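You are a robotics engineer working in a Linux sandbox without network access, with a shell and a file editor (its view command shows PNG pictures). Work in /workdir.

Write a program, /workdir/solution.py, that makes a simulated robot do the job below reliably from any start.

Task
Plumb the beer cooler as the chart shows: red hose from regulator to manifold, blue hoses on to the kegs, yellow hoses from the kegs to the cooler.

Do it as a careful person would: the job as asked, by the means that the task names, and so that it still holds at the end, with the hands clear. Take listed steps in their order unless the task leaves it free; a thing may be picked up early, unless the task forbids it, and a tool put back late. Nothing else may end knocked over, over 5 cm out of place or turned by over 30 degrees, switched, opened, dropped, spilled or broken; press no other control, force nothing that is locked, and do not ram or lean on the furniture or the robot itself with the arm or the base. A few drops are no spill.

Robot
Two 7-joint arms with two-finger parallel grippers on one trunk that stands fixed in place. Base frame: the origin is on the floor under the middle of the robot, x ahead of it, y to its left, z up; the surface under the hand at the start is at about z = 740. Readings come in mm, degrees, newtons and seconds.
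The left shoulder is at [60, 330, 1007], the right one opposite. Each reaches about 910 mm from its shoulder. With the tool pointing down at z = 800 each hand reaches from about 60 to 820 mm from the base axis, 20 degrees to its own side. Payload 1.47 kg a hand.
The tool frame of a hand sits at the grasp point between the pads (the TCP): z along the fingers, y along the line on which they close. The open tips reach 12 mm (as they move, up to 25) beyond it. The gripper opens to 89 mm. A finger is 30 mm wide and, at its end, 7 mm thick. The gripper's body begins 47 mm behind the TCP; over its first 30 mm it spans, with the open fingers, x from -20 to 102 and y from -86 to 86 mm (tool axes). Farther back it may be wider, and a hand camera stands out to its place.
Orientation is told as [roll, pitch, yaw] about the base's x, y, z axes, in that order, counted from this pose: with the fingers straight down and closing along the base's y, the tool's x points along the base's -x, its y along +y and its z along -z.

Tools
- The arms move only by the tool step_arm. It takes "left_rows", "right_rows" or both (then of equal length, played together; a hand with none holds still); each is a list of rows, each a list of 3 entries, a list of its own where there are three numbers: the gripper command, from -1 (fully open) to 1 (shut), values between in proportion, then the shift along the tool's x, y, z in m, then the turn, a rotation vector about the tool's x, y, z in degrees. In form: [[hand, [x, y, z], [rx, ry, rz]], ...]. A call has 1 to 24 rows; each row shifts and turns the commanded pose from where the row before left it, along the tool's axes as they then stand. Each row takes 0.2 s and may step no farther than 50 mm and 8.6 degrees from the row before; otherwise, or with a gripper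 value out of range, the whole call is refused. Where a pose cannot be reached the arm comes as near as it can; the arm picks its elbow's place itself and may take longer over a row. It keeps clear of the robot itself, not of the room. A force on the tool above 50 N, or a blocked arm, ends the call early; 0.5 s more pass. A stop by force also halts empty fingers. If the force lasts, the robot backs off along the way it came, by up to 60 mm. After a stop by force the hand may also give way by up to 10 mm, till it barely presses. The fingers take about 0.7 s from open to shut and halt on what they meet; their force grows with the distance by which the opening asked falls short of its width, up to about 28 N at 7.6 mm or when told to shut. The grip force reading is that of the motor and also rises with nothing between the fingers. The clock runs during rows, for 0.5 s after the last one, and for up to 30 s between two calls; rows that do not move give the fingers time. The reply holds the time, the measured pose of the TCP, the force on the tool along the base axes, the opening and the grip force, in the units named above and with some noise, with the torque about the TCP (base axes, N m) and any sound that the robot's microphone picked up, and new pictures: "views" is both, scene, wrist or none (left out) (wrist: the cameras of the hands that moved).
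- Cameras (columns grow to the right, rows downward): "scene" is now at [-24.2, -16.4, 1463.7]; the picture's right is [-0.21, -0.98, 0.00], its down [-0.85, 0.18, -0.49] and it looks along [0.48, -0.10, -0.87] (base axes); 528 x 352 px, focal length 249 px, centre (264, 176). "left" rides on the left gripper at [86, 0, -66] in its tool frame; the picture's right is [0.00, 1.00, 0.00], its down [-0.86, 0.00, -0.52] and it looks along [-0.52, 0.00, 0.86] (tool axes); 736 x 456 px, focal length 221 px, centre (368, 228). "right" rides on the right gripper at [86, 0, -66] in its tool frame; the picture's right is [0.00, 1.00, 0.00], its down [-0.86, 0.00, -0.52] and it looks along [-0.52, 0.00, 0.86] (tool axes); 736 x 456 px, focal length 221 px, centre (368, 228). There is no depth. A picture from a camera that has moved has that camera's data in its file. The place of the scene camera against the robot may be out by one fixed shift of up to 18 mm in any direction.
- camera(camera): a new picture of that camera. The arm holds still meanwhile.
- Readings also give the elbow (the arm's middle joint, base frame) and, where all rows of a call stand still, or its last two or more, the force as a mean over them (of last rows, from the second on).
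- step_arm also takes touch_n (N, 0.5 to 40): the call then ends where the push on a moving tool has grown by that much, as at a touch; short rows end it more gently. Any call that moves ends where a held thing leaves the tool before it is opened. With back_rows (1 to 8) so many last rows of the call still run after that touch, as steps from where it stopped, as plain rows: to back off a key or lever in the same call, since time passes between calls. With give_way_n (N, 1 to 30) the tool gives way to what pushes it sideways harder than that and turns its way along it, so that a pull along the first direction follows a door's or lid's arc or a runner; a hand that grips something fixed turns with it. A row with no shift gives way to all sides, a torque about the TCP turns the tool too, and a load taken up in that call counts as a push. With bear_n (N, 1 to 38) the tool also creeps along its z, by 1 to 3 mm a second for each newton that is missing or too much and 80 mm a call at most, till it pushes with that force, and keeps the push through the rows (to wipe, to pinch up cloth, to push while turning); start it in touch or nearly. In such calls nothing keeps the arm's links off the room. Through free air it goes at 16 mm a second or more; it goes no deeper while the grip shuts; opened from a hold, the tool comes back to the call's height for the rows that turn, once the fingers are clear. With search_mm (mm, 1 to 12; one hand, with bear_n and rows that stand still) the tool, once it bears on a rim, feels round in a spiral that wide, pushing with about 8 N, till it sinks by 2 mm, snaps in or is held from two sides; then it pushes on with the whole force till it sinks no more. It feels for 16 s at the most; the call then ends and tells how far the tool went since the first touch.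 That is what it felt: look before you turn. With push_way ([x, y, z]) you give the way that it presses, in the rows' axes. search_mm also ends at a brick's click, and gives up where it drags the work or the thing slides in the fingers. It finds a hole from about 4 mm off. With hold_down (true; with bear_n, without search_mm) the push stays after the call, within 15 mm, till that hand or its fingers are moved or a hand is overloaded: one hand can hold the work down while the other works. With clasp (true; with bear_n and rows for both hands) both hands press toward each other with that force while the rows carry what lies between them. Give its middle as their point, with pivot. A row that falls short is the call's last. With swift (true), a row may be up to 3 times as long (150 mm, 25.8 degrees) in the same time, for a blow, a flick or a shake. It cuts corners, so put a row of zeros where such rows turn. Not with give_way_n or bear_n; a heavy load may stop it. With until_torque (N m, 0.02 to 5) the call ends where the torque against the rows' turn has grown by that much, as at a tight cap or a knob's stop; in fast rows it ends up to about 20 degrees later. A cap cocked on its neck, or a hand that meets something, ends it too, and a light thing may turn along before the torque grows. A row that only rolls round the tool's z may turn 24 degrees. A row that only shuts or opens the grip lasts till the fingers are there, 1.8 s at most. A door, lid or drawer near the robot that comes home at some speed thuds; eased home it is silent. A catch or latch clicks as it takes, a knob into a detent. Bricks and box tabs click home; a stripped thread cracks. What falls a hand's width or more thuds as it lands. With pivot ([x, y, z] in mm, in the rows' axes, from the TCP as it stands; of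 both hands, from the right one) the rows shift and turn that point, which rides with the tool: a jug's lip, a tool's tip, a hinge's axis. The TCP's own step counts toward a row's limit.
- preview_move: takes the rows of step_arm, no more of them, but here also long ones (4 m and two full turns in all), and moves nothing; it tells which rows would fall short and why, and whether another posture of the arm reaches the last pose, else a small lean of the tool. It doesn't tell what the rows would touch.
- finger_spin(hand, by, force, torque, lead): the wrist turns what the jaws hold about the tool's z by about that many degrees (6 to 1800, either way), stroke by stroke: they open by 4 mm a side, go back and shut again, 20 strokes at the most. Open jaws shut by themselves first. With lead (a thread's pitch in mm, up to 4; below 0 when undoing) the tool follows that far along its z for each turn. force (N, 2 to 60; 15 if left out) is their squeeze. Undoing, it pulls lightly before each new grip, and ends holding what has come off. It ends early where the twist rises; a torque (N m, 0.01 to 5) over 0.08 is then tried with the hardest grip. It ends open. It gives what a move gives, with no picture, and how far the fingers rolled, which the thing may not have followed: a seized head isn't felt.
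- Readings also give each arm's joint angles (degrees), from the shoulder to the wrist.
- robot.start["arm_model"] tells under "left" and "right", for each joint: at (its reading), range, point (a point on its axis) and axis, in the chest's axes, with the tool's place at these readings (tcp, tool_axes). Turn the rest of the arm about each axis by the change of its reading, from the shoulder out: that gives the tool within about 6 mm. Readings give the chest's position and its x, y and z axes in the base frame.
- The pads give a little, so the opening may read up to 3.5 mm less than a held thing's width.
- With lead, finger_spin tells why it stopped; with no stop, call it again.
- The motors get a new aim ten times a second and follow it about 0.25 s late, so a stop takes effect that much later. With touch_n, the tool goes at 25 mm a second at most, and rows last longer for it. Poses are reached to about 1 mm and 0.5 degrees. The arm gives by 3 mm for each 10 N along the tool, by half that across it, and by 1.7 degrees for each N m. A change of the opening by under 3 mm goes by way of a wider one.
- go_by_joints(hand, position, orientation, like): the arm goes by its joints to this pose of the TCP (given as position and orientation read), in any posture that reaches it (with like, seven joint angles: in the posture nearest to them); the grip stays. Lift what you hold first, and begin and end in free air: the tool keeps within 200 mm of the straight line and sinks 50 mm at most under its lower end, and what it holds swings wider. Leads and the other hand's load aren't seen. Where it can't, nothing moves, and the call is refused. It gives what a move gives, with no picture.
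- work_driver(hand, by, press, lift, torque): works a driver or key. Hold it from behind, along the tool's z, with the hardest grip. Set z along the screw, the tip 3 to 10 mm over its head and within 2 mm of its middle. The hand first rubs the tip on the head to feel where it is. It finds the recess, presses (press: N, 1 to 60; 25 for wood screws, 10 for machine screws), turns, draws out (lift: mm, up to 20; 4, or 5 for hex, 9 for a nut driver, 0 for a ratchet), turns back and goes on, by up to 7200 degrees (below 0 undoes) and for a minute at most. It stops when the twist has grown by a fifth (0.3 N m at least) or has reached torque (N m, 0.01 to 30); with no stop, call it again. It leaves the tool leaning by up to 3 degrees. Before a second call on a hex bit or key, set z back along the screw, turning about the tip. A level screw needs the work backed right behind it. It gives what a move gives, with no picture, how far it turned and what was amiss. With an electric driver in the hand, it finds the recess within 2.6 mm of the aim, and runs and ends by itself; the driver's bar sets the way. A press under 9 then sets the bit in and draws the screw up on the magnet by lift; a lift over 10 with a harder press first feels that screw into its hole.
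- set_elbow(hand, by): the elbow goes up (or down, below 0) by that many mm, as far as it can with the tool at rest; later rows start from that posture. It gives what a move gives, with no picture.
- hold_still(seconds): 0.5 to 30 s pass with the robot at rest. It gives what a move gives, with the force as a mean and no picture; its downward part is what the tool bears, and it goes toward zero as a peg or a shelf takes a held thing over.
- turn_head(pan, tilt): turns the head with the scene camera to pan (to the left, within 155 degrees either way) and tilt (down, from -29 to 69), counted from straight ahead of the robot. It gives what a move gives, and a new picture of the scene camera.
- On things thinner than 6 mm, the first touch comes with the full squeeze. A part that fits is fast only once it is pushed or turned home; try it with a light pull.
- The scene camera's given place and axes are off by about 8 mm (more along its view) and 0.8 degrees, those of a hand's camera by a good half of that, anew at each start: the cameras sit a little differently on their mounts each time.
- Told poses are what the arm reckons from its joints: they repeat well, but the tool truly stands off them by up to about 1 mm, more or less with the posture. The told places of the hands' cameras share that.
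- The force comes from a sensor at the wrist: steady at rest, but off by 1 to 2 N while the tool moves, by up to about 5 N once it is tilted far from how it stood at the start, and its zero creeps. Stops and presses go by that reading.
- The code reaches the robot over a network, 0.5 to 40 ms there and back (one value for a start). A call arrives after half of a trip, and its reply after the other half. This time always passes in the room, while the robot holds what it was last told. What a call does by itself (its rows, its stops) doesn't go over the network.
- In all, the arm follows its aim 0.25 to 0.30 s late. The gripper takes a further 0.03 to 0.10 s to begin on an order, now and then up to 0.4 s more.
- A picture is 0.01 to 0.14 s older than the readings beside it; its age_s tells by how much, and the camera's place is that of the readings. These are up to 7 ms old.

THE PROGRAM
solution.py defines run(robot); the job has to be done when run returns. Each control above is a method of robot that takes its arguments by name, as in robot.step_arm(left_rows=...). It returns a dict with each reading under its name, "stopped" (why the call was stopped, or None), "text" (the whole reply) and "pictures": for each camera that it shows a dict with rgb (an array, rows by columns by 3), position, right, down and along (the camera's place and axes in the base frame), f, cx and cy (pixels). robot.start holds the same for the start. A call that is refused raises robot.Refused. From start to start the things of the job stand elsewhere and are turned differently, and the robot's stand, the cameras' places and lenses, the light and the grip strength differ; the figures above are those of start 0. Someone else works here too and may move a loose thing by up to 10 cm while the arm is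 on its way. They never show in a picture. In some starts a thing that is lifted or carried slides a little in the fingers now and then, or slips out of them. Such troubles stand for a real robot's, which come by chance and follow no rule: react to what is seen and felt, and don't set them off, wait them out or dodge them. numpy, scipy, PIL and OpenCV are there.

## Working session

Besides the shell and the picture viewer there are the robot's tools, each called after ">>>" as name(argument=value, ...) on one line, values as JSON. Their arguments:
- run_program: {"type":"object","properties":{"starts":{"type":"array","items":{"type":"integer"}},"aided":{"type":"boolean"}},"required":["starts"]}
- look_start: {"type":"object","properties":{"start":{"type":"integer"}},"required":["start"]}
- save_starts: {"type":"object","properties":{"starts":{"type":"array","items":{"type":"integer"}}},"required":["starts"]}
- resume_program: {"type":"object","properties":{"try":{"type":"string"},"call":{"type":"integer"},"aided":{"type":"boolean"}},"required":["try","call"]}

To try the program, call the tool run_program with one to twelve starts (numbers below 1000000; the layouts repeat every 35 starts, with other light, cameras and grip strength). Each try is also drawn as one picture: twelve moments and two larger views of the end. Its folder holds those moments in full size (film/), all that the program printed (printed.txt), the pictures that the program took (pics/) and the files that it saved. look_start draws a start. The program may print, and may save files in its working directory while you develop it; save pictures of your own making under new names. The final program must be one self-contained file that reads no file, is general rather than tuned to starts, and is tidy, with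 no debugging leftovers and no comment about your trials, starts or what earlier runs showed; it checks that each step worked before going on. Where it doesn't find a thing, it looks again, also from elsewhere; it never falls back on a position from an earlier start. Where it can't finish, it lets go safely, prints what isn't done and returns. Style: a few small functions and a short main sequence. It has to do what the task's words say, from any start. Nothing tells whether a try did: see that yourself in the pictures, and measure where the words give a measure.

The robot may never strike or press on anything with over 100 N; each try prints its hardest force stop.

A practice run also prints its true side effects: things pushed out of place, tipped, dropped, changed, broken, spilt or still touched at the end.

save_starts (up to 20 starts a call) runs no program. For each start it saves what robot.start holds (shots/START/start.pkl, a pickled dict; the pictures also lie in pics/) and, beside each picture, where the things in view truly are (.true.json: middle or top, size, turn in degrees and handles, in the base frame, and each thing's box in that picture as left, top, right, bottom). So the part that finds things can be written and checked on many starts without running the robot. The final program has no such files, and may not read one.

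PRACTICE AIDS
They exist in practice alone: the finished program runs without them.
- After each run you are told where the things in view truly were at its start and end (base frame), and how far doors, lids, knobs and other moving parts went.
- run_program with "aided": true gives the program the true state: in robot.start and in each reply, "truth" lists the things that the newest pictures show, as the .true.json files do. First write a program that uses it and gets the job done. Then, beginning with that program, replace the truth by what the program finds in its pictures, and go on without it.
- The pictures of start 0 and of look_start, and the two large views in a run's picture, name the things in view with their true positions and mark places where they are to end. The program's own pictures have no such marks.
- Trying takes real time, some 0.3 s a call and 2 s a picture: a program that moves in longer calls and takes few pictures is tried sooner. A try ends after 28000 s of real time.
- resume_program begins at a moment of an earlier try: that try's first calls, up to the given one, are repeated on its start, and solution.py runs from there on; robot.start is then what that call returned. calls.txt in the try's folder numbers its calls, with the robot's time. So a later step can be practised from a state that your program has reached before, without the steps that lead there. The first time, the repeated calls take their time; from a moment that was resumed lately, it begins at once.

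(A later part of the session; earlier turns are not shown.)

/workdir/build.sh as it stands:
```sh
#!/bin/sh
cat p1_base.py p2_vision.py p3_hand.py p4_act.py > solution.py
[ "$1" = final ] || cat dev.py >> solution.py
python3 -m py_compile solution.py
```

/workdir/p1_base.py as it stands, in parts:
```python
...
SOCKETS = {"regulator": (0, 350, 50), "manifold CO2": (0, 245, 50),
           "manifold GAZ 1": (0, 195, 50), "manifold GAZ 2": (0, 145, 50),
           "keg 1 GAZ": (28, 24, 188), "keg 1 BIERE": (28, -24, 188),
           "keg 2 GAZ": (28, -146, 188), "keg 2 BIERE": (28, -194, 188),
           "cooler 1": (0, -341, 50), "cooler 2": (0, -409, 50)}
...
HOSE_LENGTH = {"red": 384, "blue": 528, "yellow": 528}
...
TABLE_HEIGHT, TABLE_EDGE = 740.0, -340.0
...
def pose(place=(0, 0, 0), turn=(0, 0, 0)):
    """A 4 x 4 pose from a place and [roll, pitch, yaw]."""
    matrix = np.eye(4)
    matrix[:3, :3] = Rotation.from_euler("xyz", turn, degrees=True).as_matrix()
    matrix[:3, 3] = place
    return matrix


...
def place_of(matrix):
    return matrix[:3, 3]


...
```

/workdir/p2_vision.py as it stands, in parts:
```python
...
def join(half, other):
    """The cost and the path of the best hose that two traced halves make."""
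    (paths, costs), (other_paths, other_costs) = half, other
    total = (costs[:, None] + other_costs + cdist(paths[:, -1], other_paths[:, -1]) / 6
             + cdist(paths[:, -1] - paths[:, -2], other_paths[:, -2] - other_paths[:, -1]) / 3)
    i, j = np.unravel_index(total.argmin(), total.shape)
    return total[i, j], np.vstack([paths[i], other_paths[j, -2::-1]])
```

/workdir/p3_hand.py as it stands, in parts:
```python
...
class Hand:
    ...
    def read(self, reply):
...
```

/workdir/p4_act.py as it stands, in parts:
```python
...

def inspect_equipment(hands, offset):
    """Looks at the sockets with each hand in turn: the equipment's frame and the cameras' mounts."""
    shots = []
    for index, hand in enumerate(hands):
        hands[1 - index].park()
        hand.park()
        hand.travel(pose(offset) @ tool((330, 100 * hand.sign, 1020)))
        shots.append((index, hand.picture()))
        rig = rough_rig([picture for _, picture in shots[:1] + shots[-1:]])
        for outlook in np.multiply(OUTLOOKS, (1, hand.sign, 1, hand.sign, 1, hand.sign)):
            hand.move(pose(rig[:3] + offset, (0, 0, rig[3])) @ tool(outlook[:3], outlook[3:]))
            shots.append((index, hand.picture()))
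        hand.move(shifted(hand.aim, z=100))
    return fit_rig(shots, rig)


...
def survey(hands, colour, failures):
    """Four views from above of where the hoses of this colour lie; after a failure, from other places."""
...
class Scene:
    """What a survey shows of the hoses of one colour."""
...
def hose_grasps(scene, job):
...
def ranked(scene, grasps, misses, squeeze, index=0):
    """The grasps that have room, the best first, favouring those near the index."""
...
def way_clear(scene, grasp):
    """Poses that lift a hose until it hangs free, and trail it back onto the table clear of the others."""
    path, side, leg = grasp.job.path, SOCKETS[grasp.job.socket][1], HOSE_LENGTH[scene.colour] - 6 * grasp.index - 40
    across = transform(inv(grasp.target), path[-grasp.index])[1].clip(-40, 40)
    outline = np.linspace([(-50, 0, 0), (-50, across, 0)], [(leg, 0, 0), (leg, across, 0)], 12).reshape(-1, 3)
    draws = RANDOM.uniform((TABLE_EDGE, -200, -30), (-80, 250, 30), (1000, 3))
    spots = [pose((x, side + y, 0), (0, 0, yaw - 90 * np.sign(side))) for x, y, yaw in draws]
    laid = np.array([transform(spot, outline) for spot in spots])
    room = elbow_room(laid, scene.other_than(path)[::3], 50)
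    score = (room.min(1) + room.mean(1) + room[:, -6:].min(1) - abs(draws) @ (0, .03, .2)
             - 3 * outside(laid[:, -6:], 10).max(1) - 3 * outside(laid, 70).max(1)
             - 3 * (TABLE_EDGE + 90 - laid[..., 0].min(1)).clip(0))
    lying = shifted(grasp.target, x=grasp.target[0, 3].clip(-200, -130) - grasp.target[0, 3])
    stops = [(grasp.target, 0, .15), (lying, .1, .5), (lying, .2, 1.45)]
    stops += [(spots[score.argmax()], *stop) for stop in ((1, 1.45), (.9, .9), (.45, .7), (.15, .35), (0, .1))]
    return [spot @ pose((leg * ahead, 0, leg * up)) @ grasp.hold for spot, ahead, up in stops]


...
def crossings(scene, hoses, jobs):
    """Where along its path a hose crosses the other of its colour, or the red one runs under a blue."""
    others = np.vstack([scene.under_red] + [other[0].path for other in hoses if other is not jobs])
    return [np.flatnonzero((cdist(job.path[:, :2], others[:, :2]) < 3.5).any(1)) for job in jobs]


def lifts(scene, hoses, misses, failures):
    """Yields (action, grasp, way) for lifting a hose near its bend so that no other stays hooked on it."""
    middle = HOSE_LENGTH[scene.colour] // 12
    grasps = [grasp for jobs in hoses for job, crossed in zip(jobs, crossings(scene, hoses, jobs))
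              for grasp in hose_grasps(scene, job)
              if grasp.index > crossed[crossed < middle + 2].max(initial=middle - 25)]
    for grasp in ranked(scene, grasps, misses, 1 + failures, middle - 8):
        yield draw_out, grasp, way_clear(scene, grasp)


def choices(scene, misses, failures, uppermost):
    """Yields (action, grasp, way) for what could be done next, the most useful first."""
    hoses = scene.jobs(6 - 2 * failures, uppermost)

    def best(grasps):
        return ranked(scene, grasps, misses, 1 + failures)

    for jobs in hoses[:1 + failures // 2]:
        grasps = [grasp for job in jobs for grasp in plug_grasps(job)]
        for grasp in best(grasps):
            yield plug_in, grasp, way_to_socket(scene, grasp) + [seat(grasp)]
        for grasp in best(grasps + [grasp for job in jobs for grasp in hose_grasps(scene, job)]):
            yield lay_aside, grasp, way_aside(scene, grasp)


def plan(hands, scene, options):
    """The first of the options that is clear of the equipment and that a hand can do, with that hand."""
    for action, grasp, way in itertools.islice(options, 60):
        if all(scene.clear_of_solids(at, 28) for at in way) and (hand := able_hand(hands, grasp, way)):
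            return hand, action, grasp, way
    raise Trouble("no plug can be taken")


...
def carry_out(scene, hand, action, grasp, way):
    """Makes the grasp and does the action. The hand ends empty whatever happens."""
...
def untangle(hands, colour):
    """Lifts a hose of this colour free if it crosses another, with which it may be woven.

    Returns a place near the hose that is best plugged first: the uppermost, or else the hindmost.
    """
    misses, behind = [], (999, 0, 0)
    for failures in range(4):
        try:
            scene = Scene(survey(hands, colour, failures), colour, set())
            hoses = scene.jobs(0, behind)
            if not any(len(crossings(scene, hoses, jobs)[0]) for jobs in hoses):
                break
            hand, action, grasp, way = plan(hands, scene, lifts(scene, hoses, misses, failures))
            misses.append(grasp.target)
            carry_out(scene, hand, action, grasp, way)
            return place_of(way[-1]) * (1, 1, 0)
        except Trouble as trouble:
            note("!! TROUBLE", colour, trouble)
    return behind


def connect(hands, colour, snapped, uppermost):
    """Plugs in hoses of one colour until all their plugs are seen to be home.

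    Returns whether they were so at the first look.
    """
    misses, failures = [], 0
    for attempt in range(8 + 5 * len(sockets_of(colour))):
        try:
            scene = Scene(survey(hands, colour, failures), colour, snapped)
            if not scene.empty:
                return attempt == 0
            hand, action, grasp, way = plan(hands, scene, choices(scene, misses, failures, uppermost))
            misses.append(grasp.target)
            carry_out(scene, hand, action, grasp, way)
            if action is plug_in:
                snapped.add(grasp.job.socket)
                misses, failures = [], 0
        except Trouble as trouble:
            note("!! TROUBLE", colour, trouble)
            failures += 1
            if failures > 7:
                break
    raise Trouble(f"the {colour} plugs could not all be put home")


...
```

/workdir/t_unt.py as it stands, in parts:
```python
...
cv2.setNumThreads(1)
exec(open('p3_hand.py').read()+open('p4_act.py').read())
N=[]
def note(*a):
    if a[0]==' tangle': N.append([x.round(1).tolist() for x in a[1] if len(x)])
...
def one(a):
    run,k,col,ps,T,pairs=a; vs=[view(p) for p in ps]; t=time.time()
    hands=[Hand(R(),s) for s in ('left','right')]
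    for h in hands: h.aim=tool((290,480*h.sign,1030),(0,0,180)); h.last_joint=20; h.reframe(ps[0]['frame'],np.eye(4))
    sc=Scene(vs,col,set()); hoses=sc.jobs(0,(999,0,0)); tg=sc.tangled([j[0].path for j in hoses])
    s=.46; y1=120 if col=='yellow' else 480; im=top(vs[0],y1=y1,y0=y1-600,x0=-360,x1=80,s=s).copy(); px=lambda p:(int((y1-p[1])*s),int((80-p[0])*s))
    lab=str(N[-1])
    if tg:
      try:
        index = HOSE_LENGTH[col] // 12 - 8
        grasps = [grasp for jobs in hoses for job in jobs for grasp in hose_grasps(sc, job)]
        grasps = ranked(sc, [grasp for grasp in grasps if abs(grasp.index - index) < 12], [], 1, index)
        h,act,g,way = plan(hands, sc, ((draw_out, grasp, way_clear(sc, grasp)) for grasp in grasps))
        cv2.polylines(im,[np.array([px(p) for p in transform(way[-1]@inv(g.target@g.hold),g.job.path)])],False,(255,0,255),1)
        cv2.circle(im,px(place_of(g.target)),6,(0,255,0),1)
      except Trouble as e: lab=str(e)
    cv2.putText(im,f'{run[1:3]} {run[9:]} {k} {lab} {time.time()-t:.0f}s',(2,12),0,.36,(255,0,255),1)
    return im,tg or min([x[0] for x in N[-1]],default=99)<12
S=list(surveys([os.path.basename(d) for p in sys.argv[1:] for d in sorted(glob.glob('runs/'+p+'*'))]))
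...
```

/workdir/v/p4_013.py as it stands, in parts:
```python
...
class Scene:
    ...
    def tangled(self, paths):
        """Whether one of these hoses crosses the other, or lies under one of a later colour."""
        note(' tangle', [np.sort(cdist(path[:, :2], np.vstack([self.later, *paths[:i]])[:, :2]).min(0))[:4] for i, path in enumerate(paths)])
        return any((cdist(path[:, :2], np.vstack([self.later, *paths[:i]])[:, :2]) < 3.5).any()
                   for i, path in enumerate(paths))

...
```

>>> run_program(starts=[19,24,1,2,28,34,10,27], aided=true)

```text
start 19: the program ran to its end; ended at 27 s after 11 calls; force stops 0; side effects: none; picture: runs/014_start19/film.png
truly, at the start (base frame, mm): red hose middle [347.0, 190.0, 746.0]; red hose plug middle [381.0, 67.0, 748.0], turned 9.0 degrees; red hose plug middle [457.0, 118.0, 748.0], turned 47.0 degrees; blue hose middle [339.0, 50.0, 744.0]; blue hose plug middle [342.0, -104.0, 748.0], turned -173.0 degrees; blue hose plug middle [390.0, -105.0, 748.0], turned 175.0 degrees; blue hose middle [222.0, 39.0, 744.0]; blue hose plug middle [240.0, -119.0, 748.0], turned 174.0 degrees; blue hose plug middle [281.0, -108.0, 748.0], turned 53.0 degrees; yellow hose middle [330.0, -377.0, 745.0]; yellow hose plug middle [373.0, -227.0, 748.0], turned -22.0 degrees; yellow hose plug middle [390.0, -230.0, 748.0], turned -18.0 degrees; yellow hose middle [266.0, -393.0, 750.0]; yellow hose plug middle [186.0, -259.0, 749.0], turned 16.0 degrees; yellow hose plug middle [231.0, -241.0, 748.0], turned 10.0 degrees
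truly, at the end (base frame, mm): red hose middle [347.0, 190.0, 746.0]; red hose plug middle [381.0, 67.0, 748.0], turned 9.0 degrees; red hose plug middle [457.0, 118.0, 748.0], turned 47.0 degrees; blue hose middle [339.0, 50.0, 744.0]; blue hose plug middle [342.0, -104.0, 748.0], turned -173.0 degrees; blue hose plug middle [390.0, -105.0, 748.0], turned 175.0 degrees; blue hose middle [222.0, 39.0, 744.0]; blue hose plug middle [240.0, -119.0, 748.0], turned 174.0 degrees; blue hose plug middle [281.0, -108.0, 748.0], turned 53.0 degrees; yellow hose middle [330.0, -377.0, 745.0]; yellow hose plug middle [373.0, -227.0, 748.0], turned -22.0 degrees; yellow hose plug middle [390.0, -230.0, 748.0], turned -18.0 degrees; yellow hose middle [266.0, -393.0, 750.0]; yellow hose plug middle [186.0, -259.0, 749.0], turned 16.0 degrees; yellow hose plug middle [231.0, -241.0, 748.0], turned 10.0 degrees
k (most recent call last):
  File "solution.py", line 1176, in run
    try: _run(_Robot(robot))
         ~~~~^^^^^^^^^^^^^^^
  File "solution.py", line 1097, in run
    locate_equipment(hands)
    ~~~~~~~~~~~~~~~~^^^^^^^
  File "solution.py", line 640, in locate_equipment
    frame, mounts = inspect_equipment(hands, offset)
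                    ~~~~~~~~~~~~~~~~~^^^^^^^^^^^^^^^
  File "solution.py", line 629, in inspect_equipment
    for outlook in np.multiply(OUTLOOKS, (1, hand.sign, 1, hand.sign, 1, hand.sign)):
                               ^^^^^^^^
NameError: name 'OUTLOOKS' is not defined

start 24: the program ran to its end; ended at 26 s after 11 calls; force stops 0; side effects: none; picture: runs/014_start24/film.png
truly, at the start (base frame, mm): red hose middle [454.0, 289.0, 744.0]; red hose plug middle [411.0, 172.0, 748.0], turned 108.0 degrees; red hose plug middle [453.0, 165.0, 748.0], turned 155.0 degrees; blue hose middle [355.0, 151.0, 745.0]; blue hose plug middle [404.0, 0.0, 748.0], turned -158.0 degrees; blue hose plug middle [439.0, 18.0, 748.0], turned -155.0 degrees; blue hose middle [355.0, 261.0, 746.0]; blue hose plug middle [241.0, 148.0, 749.0], turned -101.0 degrees; blue hose plug middle [295.0, 112.0, 749.0], turned -81.0 degrees; yellow hose middle [410.0, -221.0, 744.0]; yellow hose plug middle [467.0, -73.0, 748.0], turned 16.0 degrees; yellow hose plug middle [497.0, -89.0, 748.0], turned 32.0 degrees; yellow hose middle [393.0, -277.0, 747.0]; yellow hose plug middle [272.0, -176.0, 748.0], turned -93.0 degrees; yellow hose plug middle [293.0, -157.0, 748.0], turned -44.0 degrees
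truly, at the end (base frame, mm): red hose middle [454.0, 289.0, 744.0]; red hose plug middle [411.0, 172.0, 748.0], turned 108.0 degrees; red hose plug middle [453.0, 165.0, 748.0], turned 155.0 degrees; blue hose middle [355.0, 151.0, 745.0]; blue hose plug middle [404.0, 0.0, 748.0], turned -158.0 degrees; blue hose plug middle [439.0, 18.0, 748.0], turned -155.0 degrees; blue hose middle [355.0, 261.0, 746.0]; blue hose plug middle [241.0, 148.0, 749.0], turned -101.0 degrees; blue hose plug middle [295.0, 112.0, 749.0], turned -81.0 degrees; yellow hose middle [410.0, -221.0, 744.0]; yellow hose plug middle [467.0, -73.0, 748.0], turned 16.0 degrees; yellow hose plug middle [497.0, -89.0, 748.0], turned 32.0 degrees; yellow hose middle [393.0, -277.0, 747.0]; yellow hose plug middle [272.0, -176.0, 748.0], turned -93.0 degrees; yellow hose plug middle [293.0, -157.0, 748.0], turned -44.0 degrees
k (most recent call last):
  File "solution.py", line 1176, in run
    try: _run(_Robot(robot))
         ~~~~^^^^^^^^^^^^^^^
  File "solution.py", line 1097, in run
    locate_equipment(hands)
    ~~~~~~~~~~~~~~~~^^^^^^^
  File "solution.py", line 640, in locate_equipment
    frame, mounts = inspect_equipment(hands, offset)
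                    ~~~~~~~~~~~~~~~~~^^^^^^^^^^^^^^^
  File "solution.py", line 629, in inspect_equipment
    for outlook in np.multiply(OUTLOOKS, (1, hand.sign, 1, hand.sign, 1, hand.sign)):
                               ^^^^^^^^
NameError: name 'OUTLOOKS' is not defined

start 1: the program ran to its end; ended at 26 s after 11 calls; force stops 0; side effects: none; picture: runs/014_start1/film.png
truly, at the start (base frame, mm): red hose middle [397.0, 165.0, 746.0]; red hose plug middle [445.0, 52.0, 748.0], turned -147.0 degrees; red hose plug middle [475.0, 68.0, 748.0], turned -151.0 degrees; blue hose middle [366.0, 263.0, 746.0]; blue hose plug middle [273.0, 132.0, 749.0], turned -126.0 degrees; blue hose plug middle [349.0, 100.0, 749.0], turned -52.0 degrees; blue hose middle [297.0, 189.0, 749.0]; blue hose plug middle [323.0, 37.0, 749.0], turned -106.0 degrees; blue hose plug middle [372.0, 54.0, 753.0], turned 119.0 degrees; yellow hose middle [462.0, -204.0, 744.0]; yellow hose plug middle [423.0, -69.0, 748.0], turned 149.0 degrees; yellow hose plug middle [458.0, -46.0, 748.0], turned 63.0 degrees; yellow hose middle [286.0, -275.0, 744.0]; yellow hose plug middle [260.0, -118.0, 748.0], turned 26.0 degrees; yellow hose plug middle [302.0, -117.0, 748.0], turned 126.0 degrees
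truly, at the end (base frame, mm): red hose middle [397.0, 165.0, 746.0]; red hose plug middle [445.0, 52.0, 748.0], turned -147.0 degrees; red hose plug middle [475.0, 68.0, 748.0], turned -151.0 degrees; blue hose middle [366.0, 263.0, 746.0]; blue hose plug middle [273.0, 132.0, 749.0], turned -126.0 degrees; blue hose plug middle [349.0, 100.0, 749.0], turned -52.0 degrees; blue hose middle [297.0, 189.0, 749.0]; blue hose plug middle [323.0, 37.0, 749.0], turned -106.0 degrees; blue hose plug middle [372.0, 54.0, 753.0], turned 119.0 degrees; yellow hose middle [462.0, -204.0, 744.0]; yellow hose plug middle [423.0, -69.0, 748.0], turned 149.0 degrees; yellow hose plug middle [458.0, -46.0, 748.0], turned 63.0 degrees; yellow hose middle [286.0, -275.0, 744.0]; yellow hose plug middle [260.0, -118.0, 748.0], turned 26.0 degrees; yellow hose plug middle [302.0, -117.0, 748.0], turned 126.0 degrees
k (most recent call last):
  File "solution.py", line 1176, in run
    try: _run(_Robot(robot))
         ~~~~^^^^^^^^^^^^^^^
  File "solution.py", line 1097, in run
    locate_equipment(hands)
    ~~~~~~~~~~~~~~~~^^^^^^^
  File "solution.py", line 640, in locate_equipment
    frame, mounts = inspect_equipment(hands, offset)
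                    ~~~~~~~~~~~~~~~~~^^^^^^^^^^^^^^^
  File "solution.py", line 629, in inspect_equipment
    for outlook in np.multiply(OUTLOOKS, (1, hand.sign, 1, hand.sign, 1, hand.sign)):
                               ^^^^^^^^
NameError: name 'OUTLOOKS' is not defined

start 2: the program ran to its end; ended at 27 s after 11 calls; force stops 0; side effects: none; picture: runs/014_start2/film.png
truly, at the start (base frame, mm): red hose middle [449.0, 302.0, 745.0]; red hose plug middle [386.0, 198.0, 749.0], turned -98.0 degrees; red hose plug middle [427.0, 178.0, 748.0], turned 38.0 degrees; blue hose middle [403.0, 140.0, 747.0]; blue hose plug middle [344.0, -5.0, 748.0], turned 6.0 degrees; blue hose plug middle [385.0, -17.0, 748.0], turned -15.0 degrees; blue hose middle [351.0, 248.0, 746.0]; blue hose plug middle [236.0, 137.0, 748.0], turned -40.0 degrees; blue hose plug middle [270.0, 115.0, 748.0], turned -38.0 degrees; yellow hose middle [450.0, -253.0, 744.0]; yellow hose plug middle [421.0, -111.0, 748.0], turned 133.0 degrees; yellow hose plug middle [459.0, -93.0, 748.0], turned 52.0 degrees; yellow hose middle [295.0, -234.0, 744.0]; yellow hose plug middle [259.0, -80.0, 748.0], turned 30.0 degrees; yellow hose plug middle [301.0, -76.0, 748.0], turned 130.0 degrees
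truly, at the end (base frame, mm): red hose middle [449.0, 302.0, 745.0]; red hose plug middle [386.0, 198.0, 749.0], turned -98.0 degrees; red hose plug middle [427.0, 178.0, 748.0], turned 38.0 degrees; blue hose middle [403.0, 140.0, 747.0]; blue hose plug middle [344.0, -5.0, 748.0], turned 6.0 degrees; blue hose plug middle [385.0, -17.0, 748.0], turned -15.0 degrees; blue hose middle [351.0, 248.0, 746.0]; blue hose plug middle [236.0, 137.0, 748.0], turned -40.0 degrees; blue hose plug middle [270.0, 115.0, 748.0], turned -38.0 degrees; yellow hose middle [450.0, -253.0, 744.0]; yellow hose plug middle [421.0, -111.0, 748.0], turned 133.0 degrees; yellow hose plug middle [459.0, -93.0, 748.0], turned 52.0 degrees; yellow hose middle [295.0, -234.0, 744.0]; yellow hose plug middle [259.0, -80.0, 748.0], turned 30.0 degrees; yellow hose plug middle [301.0, -76.0, 748.0], turned 130.0 degrees
k (most recent call last):
  File "solution.py", line 1176, in run
    try: _run(_Robot(robot))
         ~~~~^^^^^^^^^^^^^^^
  File "solution.py", line 1097, in run
    locate_equipment(hands)
    ~~~~~~~~~~~~~~~~^^^^^^^
  File "solution.py", line 640, in locate_equipment
    frame, mounts = inspect_equipment(hands, offset)
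                    ~~~~~~~~~~~~~~~~~^^^^^^^^^^^^^^^
  File "solution.py", line 629, in inspect_equipment
    for outlook in np.multiply(OUTLOOKS, (1, hand.sign, 1, hand.sign, 1, hand.sign)):
                               ^^^^^^^^
NameError: name 'OUTLOOKS' is not defined

start 28: the program ran to its end; ended at 26 s after 11 calls; force stops 0; side effects: none; picture: runs/014_start28/film.png
truly, at the start (base frame, mm): red hose middle [499.0, 350.0, 744.0]; red hose plug middle [510.0, 226.0, 748.0], turned 16.0 degrees; red hose plug middle [550.0, 237.0, 748.0], turned 130.0 degrees; blue hose middle [540.0, 123.0, 757.0]; blue hose plug middle [531.0, -21.0, 748.0], turned 179.0 degrees; blue hose plug middle [575.0, -20.0, 748.0], turned 1.0 degrees; blue hose middle [395.0, 270.0, 744.0]; blue hose plug middle [335.0, 123.0, 748.0], turned 139.0 degrees; blue hose plug middle [376.0, 113.0, 748.0], turned 22.0 degrees; yellow hose middle [392.0, -145.0, 748.0]; yellow hose plug middle [416.0, 8.0, 749.0], turned -144.0 degrees; yellow hose plug middle [469.0, -8.0, 748.0], turned 151.0 degrees; yellow hose middle [380.0, -238.0, 748.0]; yellow hose plug middle [302.0, -107.0, 750.0], turned -2.0 degrees; yellow hose plug middle [337.0, -87.0, 748.0], turned 25.0 degrees
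truly, at the end (base frame, mm): red hose middle [499.0, 350.0, 744.0]; red hose plug middle [510.0, 226.0, 748.0], turned 16.0 degrees; red hose plug middle [550.0, 237.0, 748.0], turned 130.0 degrees; blue hose middle [540.0, 123.0, 757.0]; blue hose plug middle [531.0, -21.0, 748.0], turned 179.0 degrees; blue hose plug middle [575.0, -20.0, 748.0], turned 1.0 degrees; blue hose middle [395.0, 270.0, 744.0]; blue hose plug middle [335.0, 123.0, 748.0], turned 139.0 degrees; blue hose plug middle [376.0, 113.0, 748.0], turned 22.0 degrees; yellow hose middle [392.0, -145.0, 748.0]; yellow hose plug middle [416.0, 8.0, 749.0], turned -144.0 degrees; yellow hose plug middle [469.0, -8.0, 748.0], turned 151.0 degrees; yellow hose middle [380.0, -238.0, 748.0]; yellow hose plug middle [302.0, -107.0, 750.0], turned -2.0 degrees; yellow hose plug middle [337.0, -87.0, 748.0], turned 25.0 degrees
k (most recent call last):
  File "solution.py", line 1176, in run
    try: _run(_Robot(robot))
         ~~~~^^^^^^^^^^^^^^^
  File "solution.py", line 1097, in run
    locate_equipment(hands)
    ~~~~~~~~~~~~~~~~^^^^^^^
  File "solution.py", line 640, in locate_equipment
    frame, mounts = inspect_equipment(hands, offset)
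                    ~~~~~~~~~~~~~~~~~^^^^^^^^^^^^^^^
  File "solution.py", line 629, in inspect_equipment
    for outlook in np.multiply(OUTLOOKS, (1, hand.sign, 1, hand.sign, 1, hand.sign)):
                               ^^^^^^^^
NameError: name 'OUTLOOKS' is not defined

start 34: the program ran to its end; ended at 27 s after 11 calls; force stops 0; side effects: none; picture: runs/014_start34/film.png
truly, at the start (base frame, mm): red hose middle [518.0, 185.0, 744.0]; red hose plug middle [450.0, 84.0, 748.0], turned -18.0 degrees; red hose plug middle [487.0, 63.0, 748.0], turned 129.0 degrees; blue hose middle [463.0, -10.0, 744.0]; blue hose plug middle [505.0, -123.0, 748.0], turned 77.0 degrees; blue hose plug middle [542.0, -143.0, 748.0], turned 110.0 degrees; blue hose middle [333.0, 178.0, 744.0]; blue hose plug middle [311.0, 21.0, 748.0], turned 153.0 degrees; blue hose plug middle [353.0, 21.0, 748.0], turned 37.0 degrees; yellow hose middle [384.0, -315.0, 747.0]; yellow hose plug middle [437.0, -168.0, 748.0], turned -35.0 degrees; yellow hose plug middle [505.0, -216.0, 750.0], turned -140.0 degrees; yellow hose middle [373.0, -371.0, 745.0]; yellow hose plug middle [237.0, -253.0, 748.0], turned -170.0 degrees; yellow hose plug middle [440.0, -204.0, 749.0], turned -122.0 degrees
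truly, at the end (base frame, mm): red hose middle [518.0, 185.0, 744.0]; red hose plug middle [450.0, 84.0, 748.0], turned -18.0 degrees; red hose plug middle [487.0, 63.0, 748.0], turned 129.0 degrees; blue hose middle [463.0, -10.0, 744.0]; blue hose plug middle [505.0, -123.0, 748.0], turned 77.0 degrees; blue hose plug middle [542.0, -143.0, 748.0], turned 110.0 degrees; blue hose middle [333.0, 178.0, 744.0]; blue hose plug middle [311.0, 21.0, 748.0], turned 153.0 degrees; blue hose plug middle [353.0, 21.0, 748.0], turned 37.0 degrees; yellow hose middle [384.0, -315.0, 747.0]; yellow hose plug middle [437.0, -168.0, 748.0], turned -35.0 degrees; yellow hose plug middle [505.0, -216.0, 750.0], turned -140.0 degrees; yellow hose middle [373.0, -371.0, 745.0]; yellow hose plug middle [237.0, -253.0, 748.0], turned -170.0 degrees; yellow hose plug middle [440.0, -204.0, 749.0], turned -122.0 degrees
k (most recent call last):
  File "solution.py", line 1176, in run
    try: _run(_Robot(robot))
         ~~~~^^^^^^^^^^^^^^^
  File "solution.py", line 1097, in run
    locate_equipment(hands)
    ~~~~~~~~~~~~~~~~^^^^^^^
  File "solution.py", line 640, in locate_equipment
    frame, mounts = inspect_equipment(hands, offset)
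                    ~~~~~~~~~~~~~~~~~^^^^^^^^^^^^^^^
  File "solution.py", line 629, in inspect_equipment
    for outlook in np.multiply(OUTLOOKS, (1, hand.sign, 1, hand.sign, 1, hand.sign)):
                               ^^^^^^^^
NameError: name 'OUTLOOKS' is not defined

start 10: the program ran to its end; ended at 26 s after 11 calls; force stops 0; side effects: none; picture: runs/014_start10/film.png
truly, at the start (base frame, mm): red hose middle [487.0, 248.0, 748.0]; red hose plug middle [533.0, 137.0, 755.0], turned -91.0 degrees; red hose plug middle [569.0, 162.0, 749.0], turned 172.0 degrees; blue hose middle [537.0, 201.0, 744.0]; blue hose plug middle [440.0, 75.0, 748.0], turned 29.0 degrees; blue hose plug middle [477.0, 54.0, 748.0], turned 0.0 degrees; blue hose middle [274.0, 246.0, 730.0]; blue hose plug middle [308.0, 90.0, 748.0], turned -160.0 degrees; blue hose plug middle [360.0, 118.0, 748.0], turned -150.0 degrees; yellow hose middle [527.0, -213.0, 745.0]; yellow hose plug middle [553.0, -81.0, 748.0], turned 119.0 degrees; yellow hose plug middle [593.0, -69.0, 748.0], turned 92.0 degrees; yellow hose middle [439.0, -238.0, 744.0]; yellow hose plug middle [441.0, -80.0, 748.0], turned 18.0 degrees; yellow hose plug middle [482.0, -86.0, 748.0], turned 109.0 degrees
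truly, at the end (base frame, mm): red hose middle [487.0, 248.0, 748.0]; red hose plug middle [533.0, 137.0, 755.0], turned -91.0 degrees; red hose plug middle [569.0, 162.0, 749.0], turned 172.0 degrees; blue hose middle [537.0, 201.0, 744.0]; blue hose plug middle [440.0, 75.0, 748.0], turned 29.0 degrees; blue hose plug middle [477.0, 54.0, 748.0], turned 0.0 degrees; blue hose middle [274.0, 246.0, 730.0]; blue hose plug middle [308.0, 90.0, 748.0], turned -160.0 degrees; blue hose plug middle [360.0, 118.0, 748.0], turned -150.0 degrees; yellow hose middle [527.0, -213.0, 745.0]; yellow hose plug middle [553.0, -81.0, 748.0], turned 119.0 degrees; yellow hose plug middle [593.0, -69.0, 748.0], turned 92.0 degrees; yellow hose middle [439.0, -238.0, 744.0]; yellow hose plug middle [441.0, -80.0, 748.0], turned 18.0 degrees; yellow hose plug middle [482.0, -86.0, 748.0], turned 109.0 degrees
k (most recent call last):
  File "solution.py", line 1176, in run
    try: _run(_Robot(robot))
         ~~~~^^^^^^^^^^^^^^^
  File "solution.py", line 1097, in run
    locate_equipment(hands)
    ~~~~~~~~~~~~~~~~^^^^^^^
  File "solution.py", line 640, in locate_equipment
    frame, mounts = inspect_equipment(hands, offset)
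                    ~~~~~~~~~~~~~~~~~^^^^^^^^^^^^^^^
  File "solution.py", line 629, in inspect_equipment
    for outlook in np.multiply(OUTLOOKS, (1, hand.sign, 1, hand.sign, 1, hand.sign)):
                               ^^^^^^^^
NameError: name 'OUTLOOKS' is not defined

start 27: the program ran to its end; ended at 26 s after 11 calls; force stops 0; side effects: none; picture: runs/014_start27/film.png
truly, at the start (base frame, mm): red hose middle [524.0, 278.0, 746.0]; red hose plug middle [472.0, 169.0, 748.0], turned 5.0 degrees; red hose plug middle [522.0, 159.0, 749.0], turned -52.0 degrees; blue hose middle [465.0, 188.0, 744.0]; blue hose plug middle [444.0, 29.0, 748.0], turned 158.0 degrees; blue hose plug middle [485.0, 32.0, 748.0], turned 15.0 degrees; blue hose middle [232.0, 198.0, 735.0]; blue hose plug middle [263.0, 42.0, 748.0], turned -160.0 degrees; blue hose plug middle [306.0, 59.0, 748.0], turned -158.0 degrees; yellow hose middle [427.0, -213.0, 744.0]; yellow hose plug middle [408.0, -55.0, 748.0], turned 24.0 degrees; yellow hose plug middle [450.0, -56.0, 748.0], turned 124.0 degrees; yellow hose middle [259.0, -276.0, 743.0]; yellow hose plug middle [319.0, -129.0, 748.0], turned -30.0 degrees; yellow hose plug middle [355.0, -151.0, 748.0], turned -30.0 degrees
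truly, at the end (base frame, mm): red hose middle [524.0, 278.0, 746.0]; red hose plug middle [472.0, 169.0, 748.0], turned 5.0 degrees; red hose plug middle [522.0, 159.0, 749.0], turned -52.0 degrees; blue hose middle [465.0, 188.0, 744.0]; blue hose plug middle [444.0, 29.0, 748.0], turned 158.0 degrees; blue hose plug middle [485.0, 32.0, 748.0], turned 15.0 degrees; blue hose middle [232.0, 198.0, 735.0]; blue hose plug middle [263.0, 42.0, 748.0], turned -160.0 degrees; blue hose plug middle [306.0, 59.0, 748.0], turned -158.0 degrees; yellow hose middle [427.0, -213.0, 744.0]; yellow hose plug middle [408.0, -55.0, 748.0], turned 24.0 degrees; yellow hose plug middle [450.0, -56.0, 748.0], turned 124.0 degrees; yellow hose middle [259.0, -276.0, 743.0]; yellow hose plug middle [319.0, -129.0, 748.0], turned -30.0 degrees; yellow hose plug middle [355.0, -151.0, 748.0], turned -30.0 degrees
k (most recent call last):
  File "solution.py", line 1176, in run
    try: _run(_Robot(robot))
         ~~~~^^^^^^^^^^^^^^^
  File "solution.py", line 1097, in run
    locate_equipment(hands)
    ~~~~~~~~~~~~~~~~^^^^^^^
  File "solution.py", line 640, in locate_equipment
    frame, mounts = inspect_equipment(hands, offset)
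                    ~~~~~~~~~~~~~~~~~^^^^^^^^^^^^^^^
  File "solution.py", line 629, in inspect_equipment
    for outlook in np.multiply(OUTLOOKS, (1, hand.sign, 1, hand.sign, 1, hand.sign)):
                               ^^^^^^^^
NameError: name 'OUTLOOKS' is not defined
```

```bash
cd /workdir && python3 - <<'E'
s=open('p4_act.py').read()
s=s.replace('''def inspect_equipment(''','''# Where the left hand looks at the sockets from, as [x, y, z, roll, pitch, yaw]; the right one mirrors it.
OUTLOOKS = ((-110, 80, 190, 0, -25, 0), (-120, 60, 240, 0, -20, -20), (-130, 160, 160, 25, -25, 10),
            (-130, 260, 160, 0, -15, 20), (-140, 200, 160, 0, -15, 50), (-140, 130, 180, 0, 0, 100))


def inspect_equipment(''')
open('p4_act.py','w').write(s)
E
cat > lint.py <<'E'
import dis,builtins,types,re
src=''.join(open(f'/workdir/{f}.py').read() for f in ('p1_base','p2_vision','p3_hand','p4_act'))
code=compile(src,'s','exec'); g={}; exec(code,g); used=set(); attrs=set(); stored=set()
def walk(c):
    for i in dis.get_instructions(c):
        if i.opname in('LOAD_GLOBAL','LOAD_NAME'):
            used.add(i.argval)
            if i.argval not in g and not hasattr(builtins,i.argval) and i.argval!='note': print('UNDEFINED',i.argval,c.co_name)
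    for k in c.co_consts:
        if isinstance(k,types.CodeType): walk(k)
walk(code)
u=[n for n in g if n not in used and not n.startswith('__') and n!='run']
if u: print('unused',u)
E
echo 'python3 lint.py' >> build.sh; ./build.sh
python3 - <<'E'
s=open('/workdir/t_unt.py').read()
s=s.replace("tg=sc.tangled([j[0].path for j in hoses])","tg=any(len(crossings(sc,hoses,j)[0]) for j in hoses)").replace("lab=str(N[-1])","lab=''").replace("tg or min([x[0] for x in N[-1]],default=99)<12","tg")
i=s.index('        index = HOSE'); j=s.index('        cv2.polylines')
s=s[:i]+"        h,act,g,way = plan(hands, sc, lifts(sc,hoses,[],int(os.environ.get('F',0))))\n"+s[j:]
open('/workdir/t_unt.py','w').write(s)
E
OMP_NUM_THREADS=1 timeout 570 python3 t_unt.py 013
```

```text
20
```

View /workdir/v/m.png

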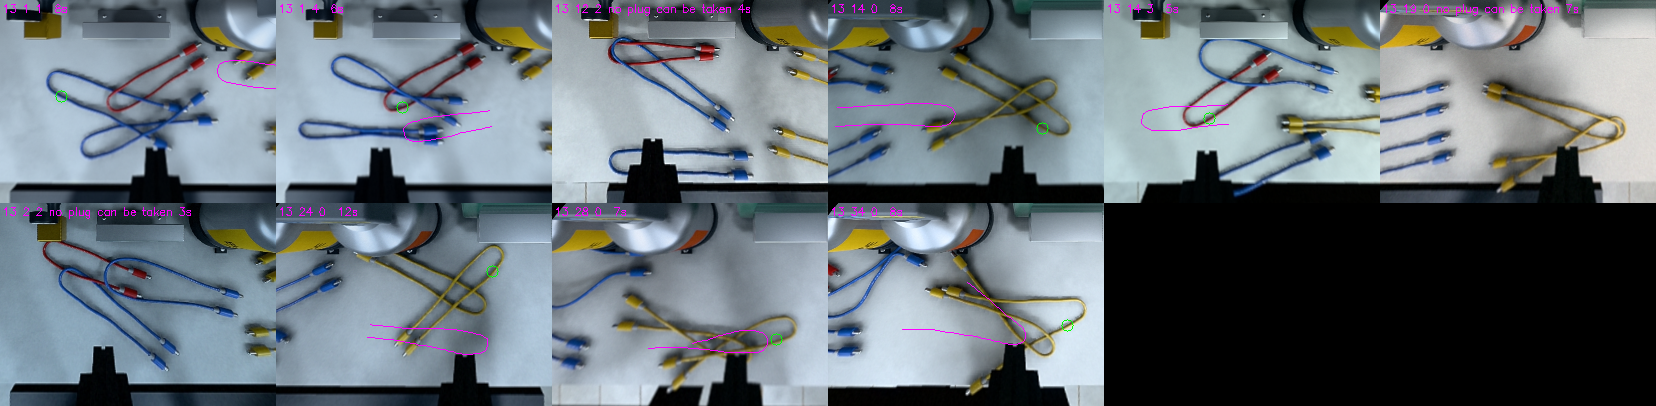

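```bash
cd /workdir && ./build.sh && grep -c OUTLOOKS solution.py
```

```text
2
```

```bash
cd /workdir && python3 - <<'E'
def rep(a,b,new):
    global s
    i=s.index(a); j=s.index(b,i) if b else len(s); s=s[:i]+new+s[j:]
s=open('p4_act.py').read()
s=s.replace('''    path, side, leg = grasp.job.path, SOCKETS[grasp.job.socket][1], HOSE_LENGTH[scene.colour] - 6 * grasp.index - 40
''','''    path, side = grasp.job.path, np.sign(SOCKETS[grasp.job.socket][1])
    leg = HOSE_LENGTH[scene.colour] - 6 * grasp.index - 40
''').replace("RANDOM.uniform((TABLE_EDGE, -200, -30), (-80, 250, 30), (1000, 3))","RANDOM.uniform((TABLE_EDGE, leg - 70, -30), (-80, 430, 30), (1000, 3))"
).replace("pose((x, side + y, 0), (0, 0, yaw - 90 * np.sign(side)))","pose((x, side * y, 0), (0, 0, yaw - 90 * side))").replace("abs(draws) @ (0, .03, .2)","abs(draws[:, 2]) / 5")
rep('def lifts(','def choices(','''def lifts(scene, hoses, misses, squeeze, first):
    """Yields (action, grasp, way) for lifting a hose near its bend.

    A hose that crosses between the grip and the bend may stay hooked, which only a first lift risks.
    """
    middle, safe, risky = HOSE_LENGTH[scene.colour] // 12, [], []
    for jobs in hoses:
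        for job, crossed in zip(jobs, crossings(scene, hoses, jobs)):
            grasps = [grasp for grasp in hose_grasps(scene, job) if grasp.index > middle - 25]
            safe += [grasp for grasp in grasps if grasp.index > crossed[crossed < middle + 2].max(initial=0)]
            risky += grasps * first
    for grasps in (safe, risky):
        for grasp in ranked(scene, grasps, misses, squeeze, middle - 8):
            yield draw_out, grasp, way_clear(scene, grasp)


''')
rep('    misses, behind = [], (999','def connect(','''    misses, places = [], [(999, 0, 0)]
    for attempt in range(4):
        try:
            scene = Scene(survey(hands, colour, attempt), colour, set())
            hoses, first = scene.jobs(0, places[-1]), len(places) == 1
            if not any(len(crossings(scene, hoses, jobs)[0]) for jobs in hoses):
                break
            hand, action, grasp, way = plan(hands, scene, lifts(scene, hoses, misses, 1 + attempt, first))
            misses.append(grasp.target)
            carry_out(scene, hand, action, grasp, way)
            places.append(place_of(way[-1]) * (1, 1, 0))
            if not first:
                break
        except Trouble as trouble:
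            note("!! TROUBLE", colour, trouble)
    return places[-1]


''')
open('p4_act.py','w').write(s)
E
sed -i "s/lifts(sc,hoses,\[\],int(os.environ.get('F',0)))/lifts(sc,hoses,[],1+int(os.environ.get('F',0)),True)/" t_unt.py; ./build.sh; OMP_NUM_THREADS=1 timeout 570 python3 t_unt.py 013_start19 013_start2
```

```text
10
```

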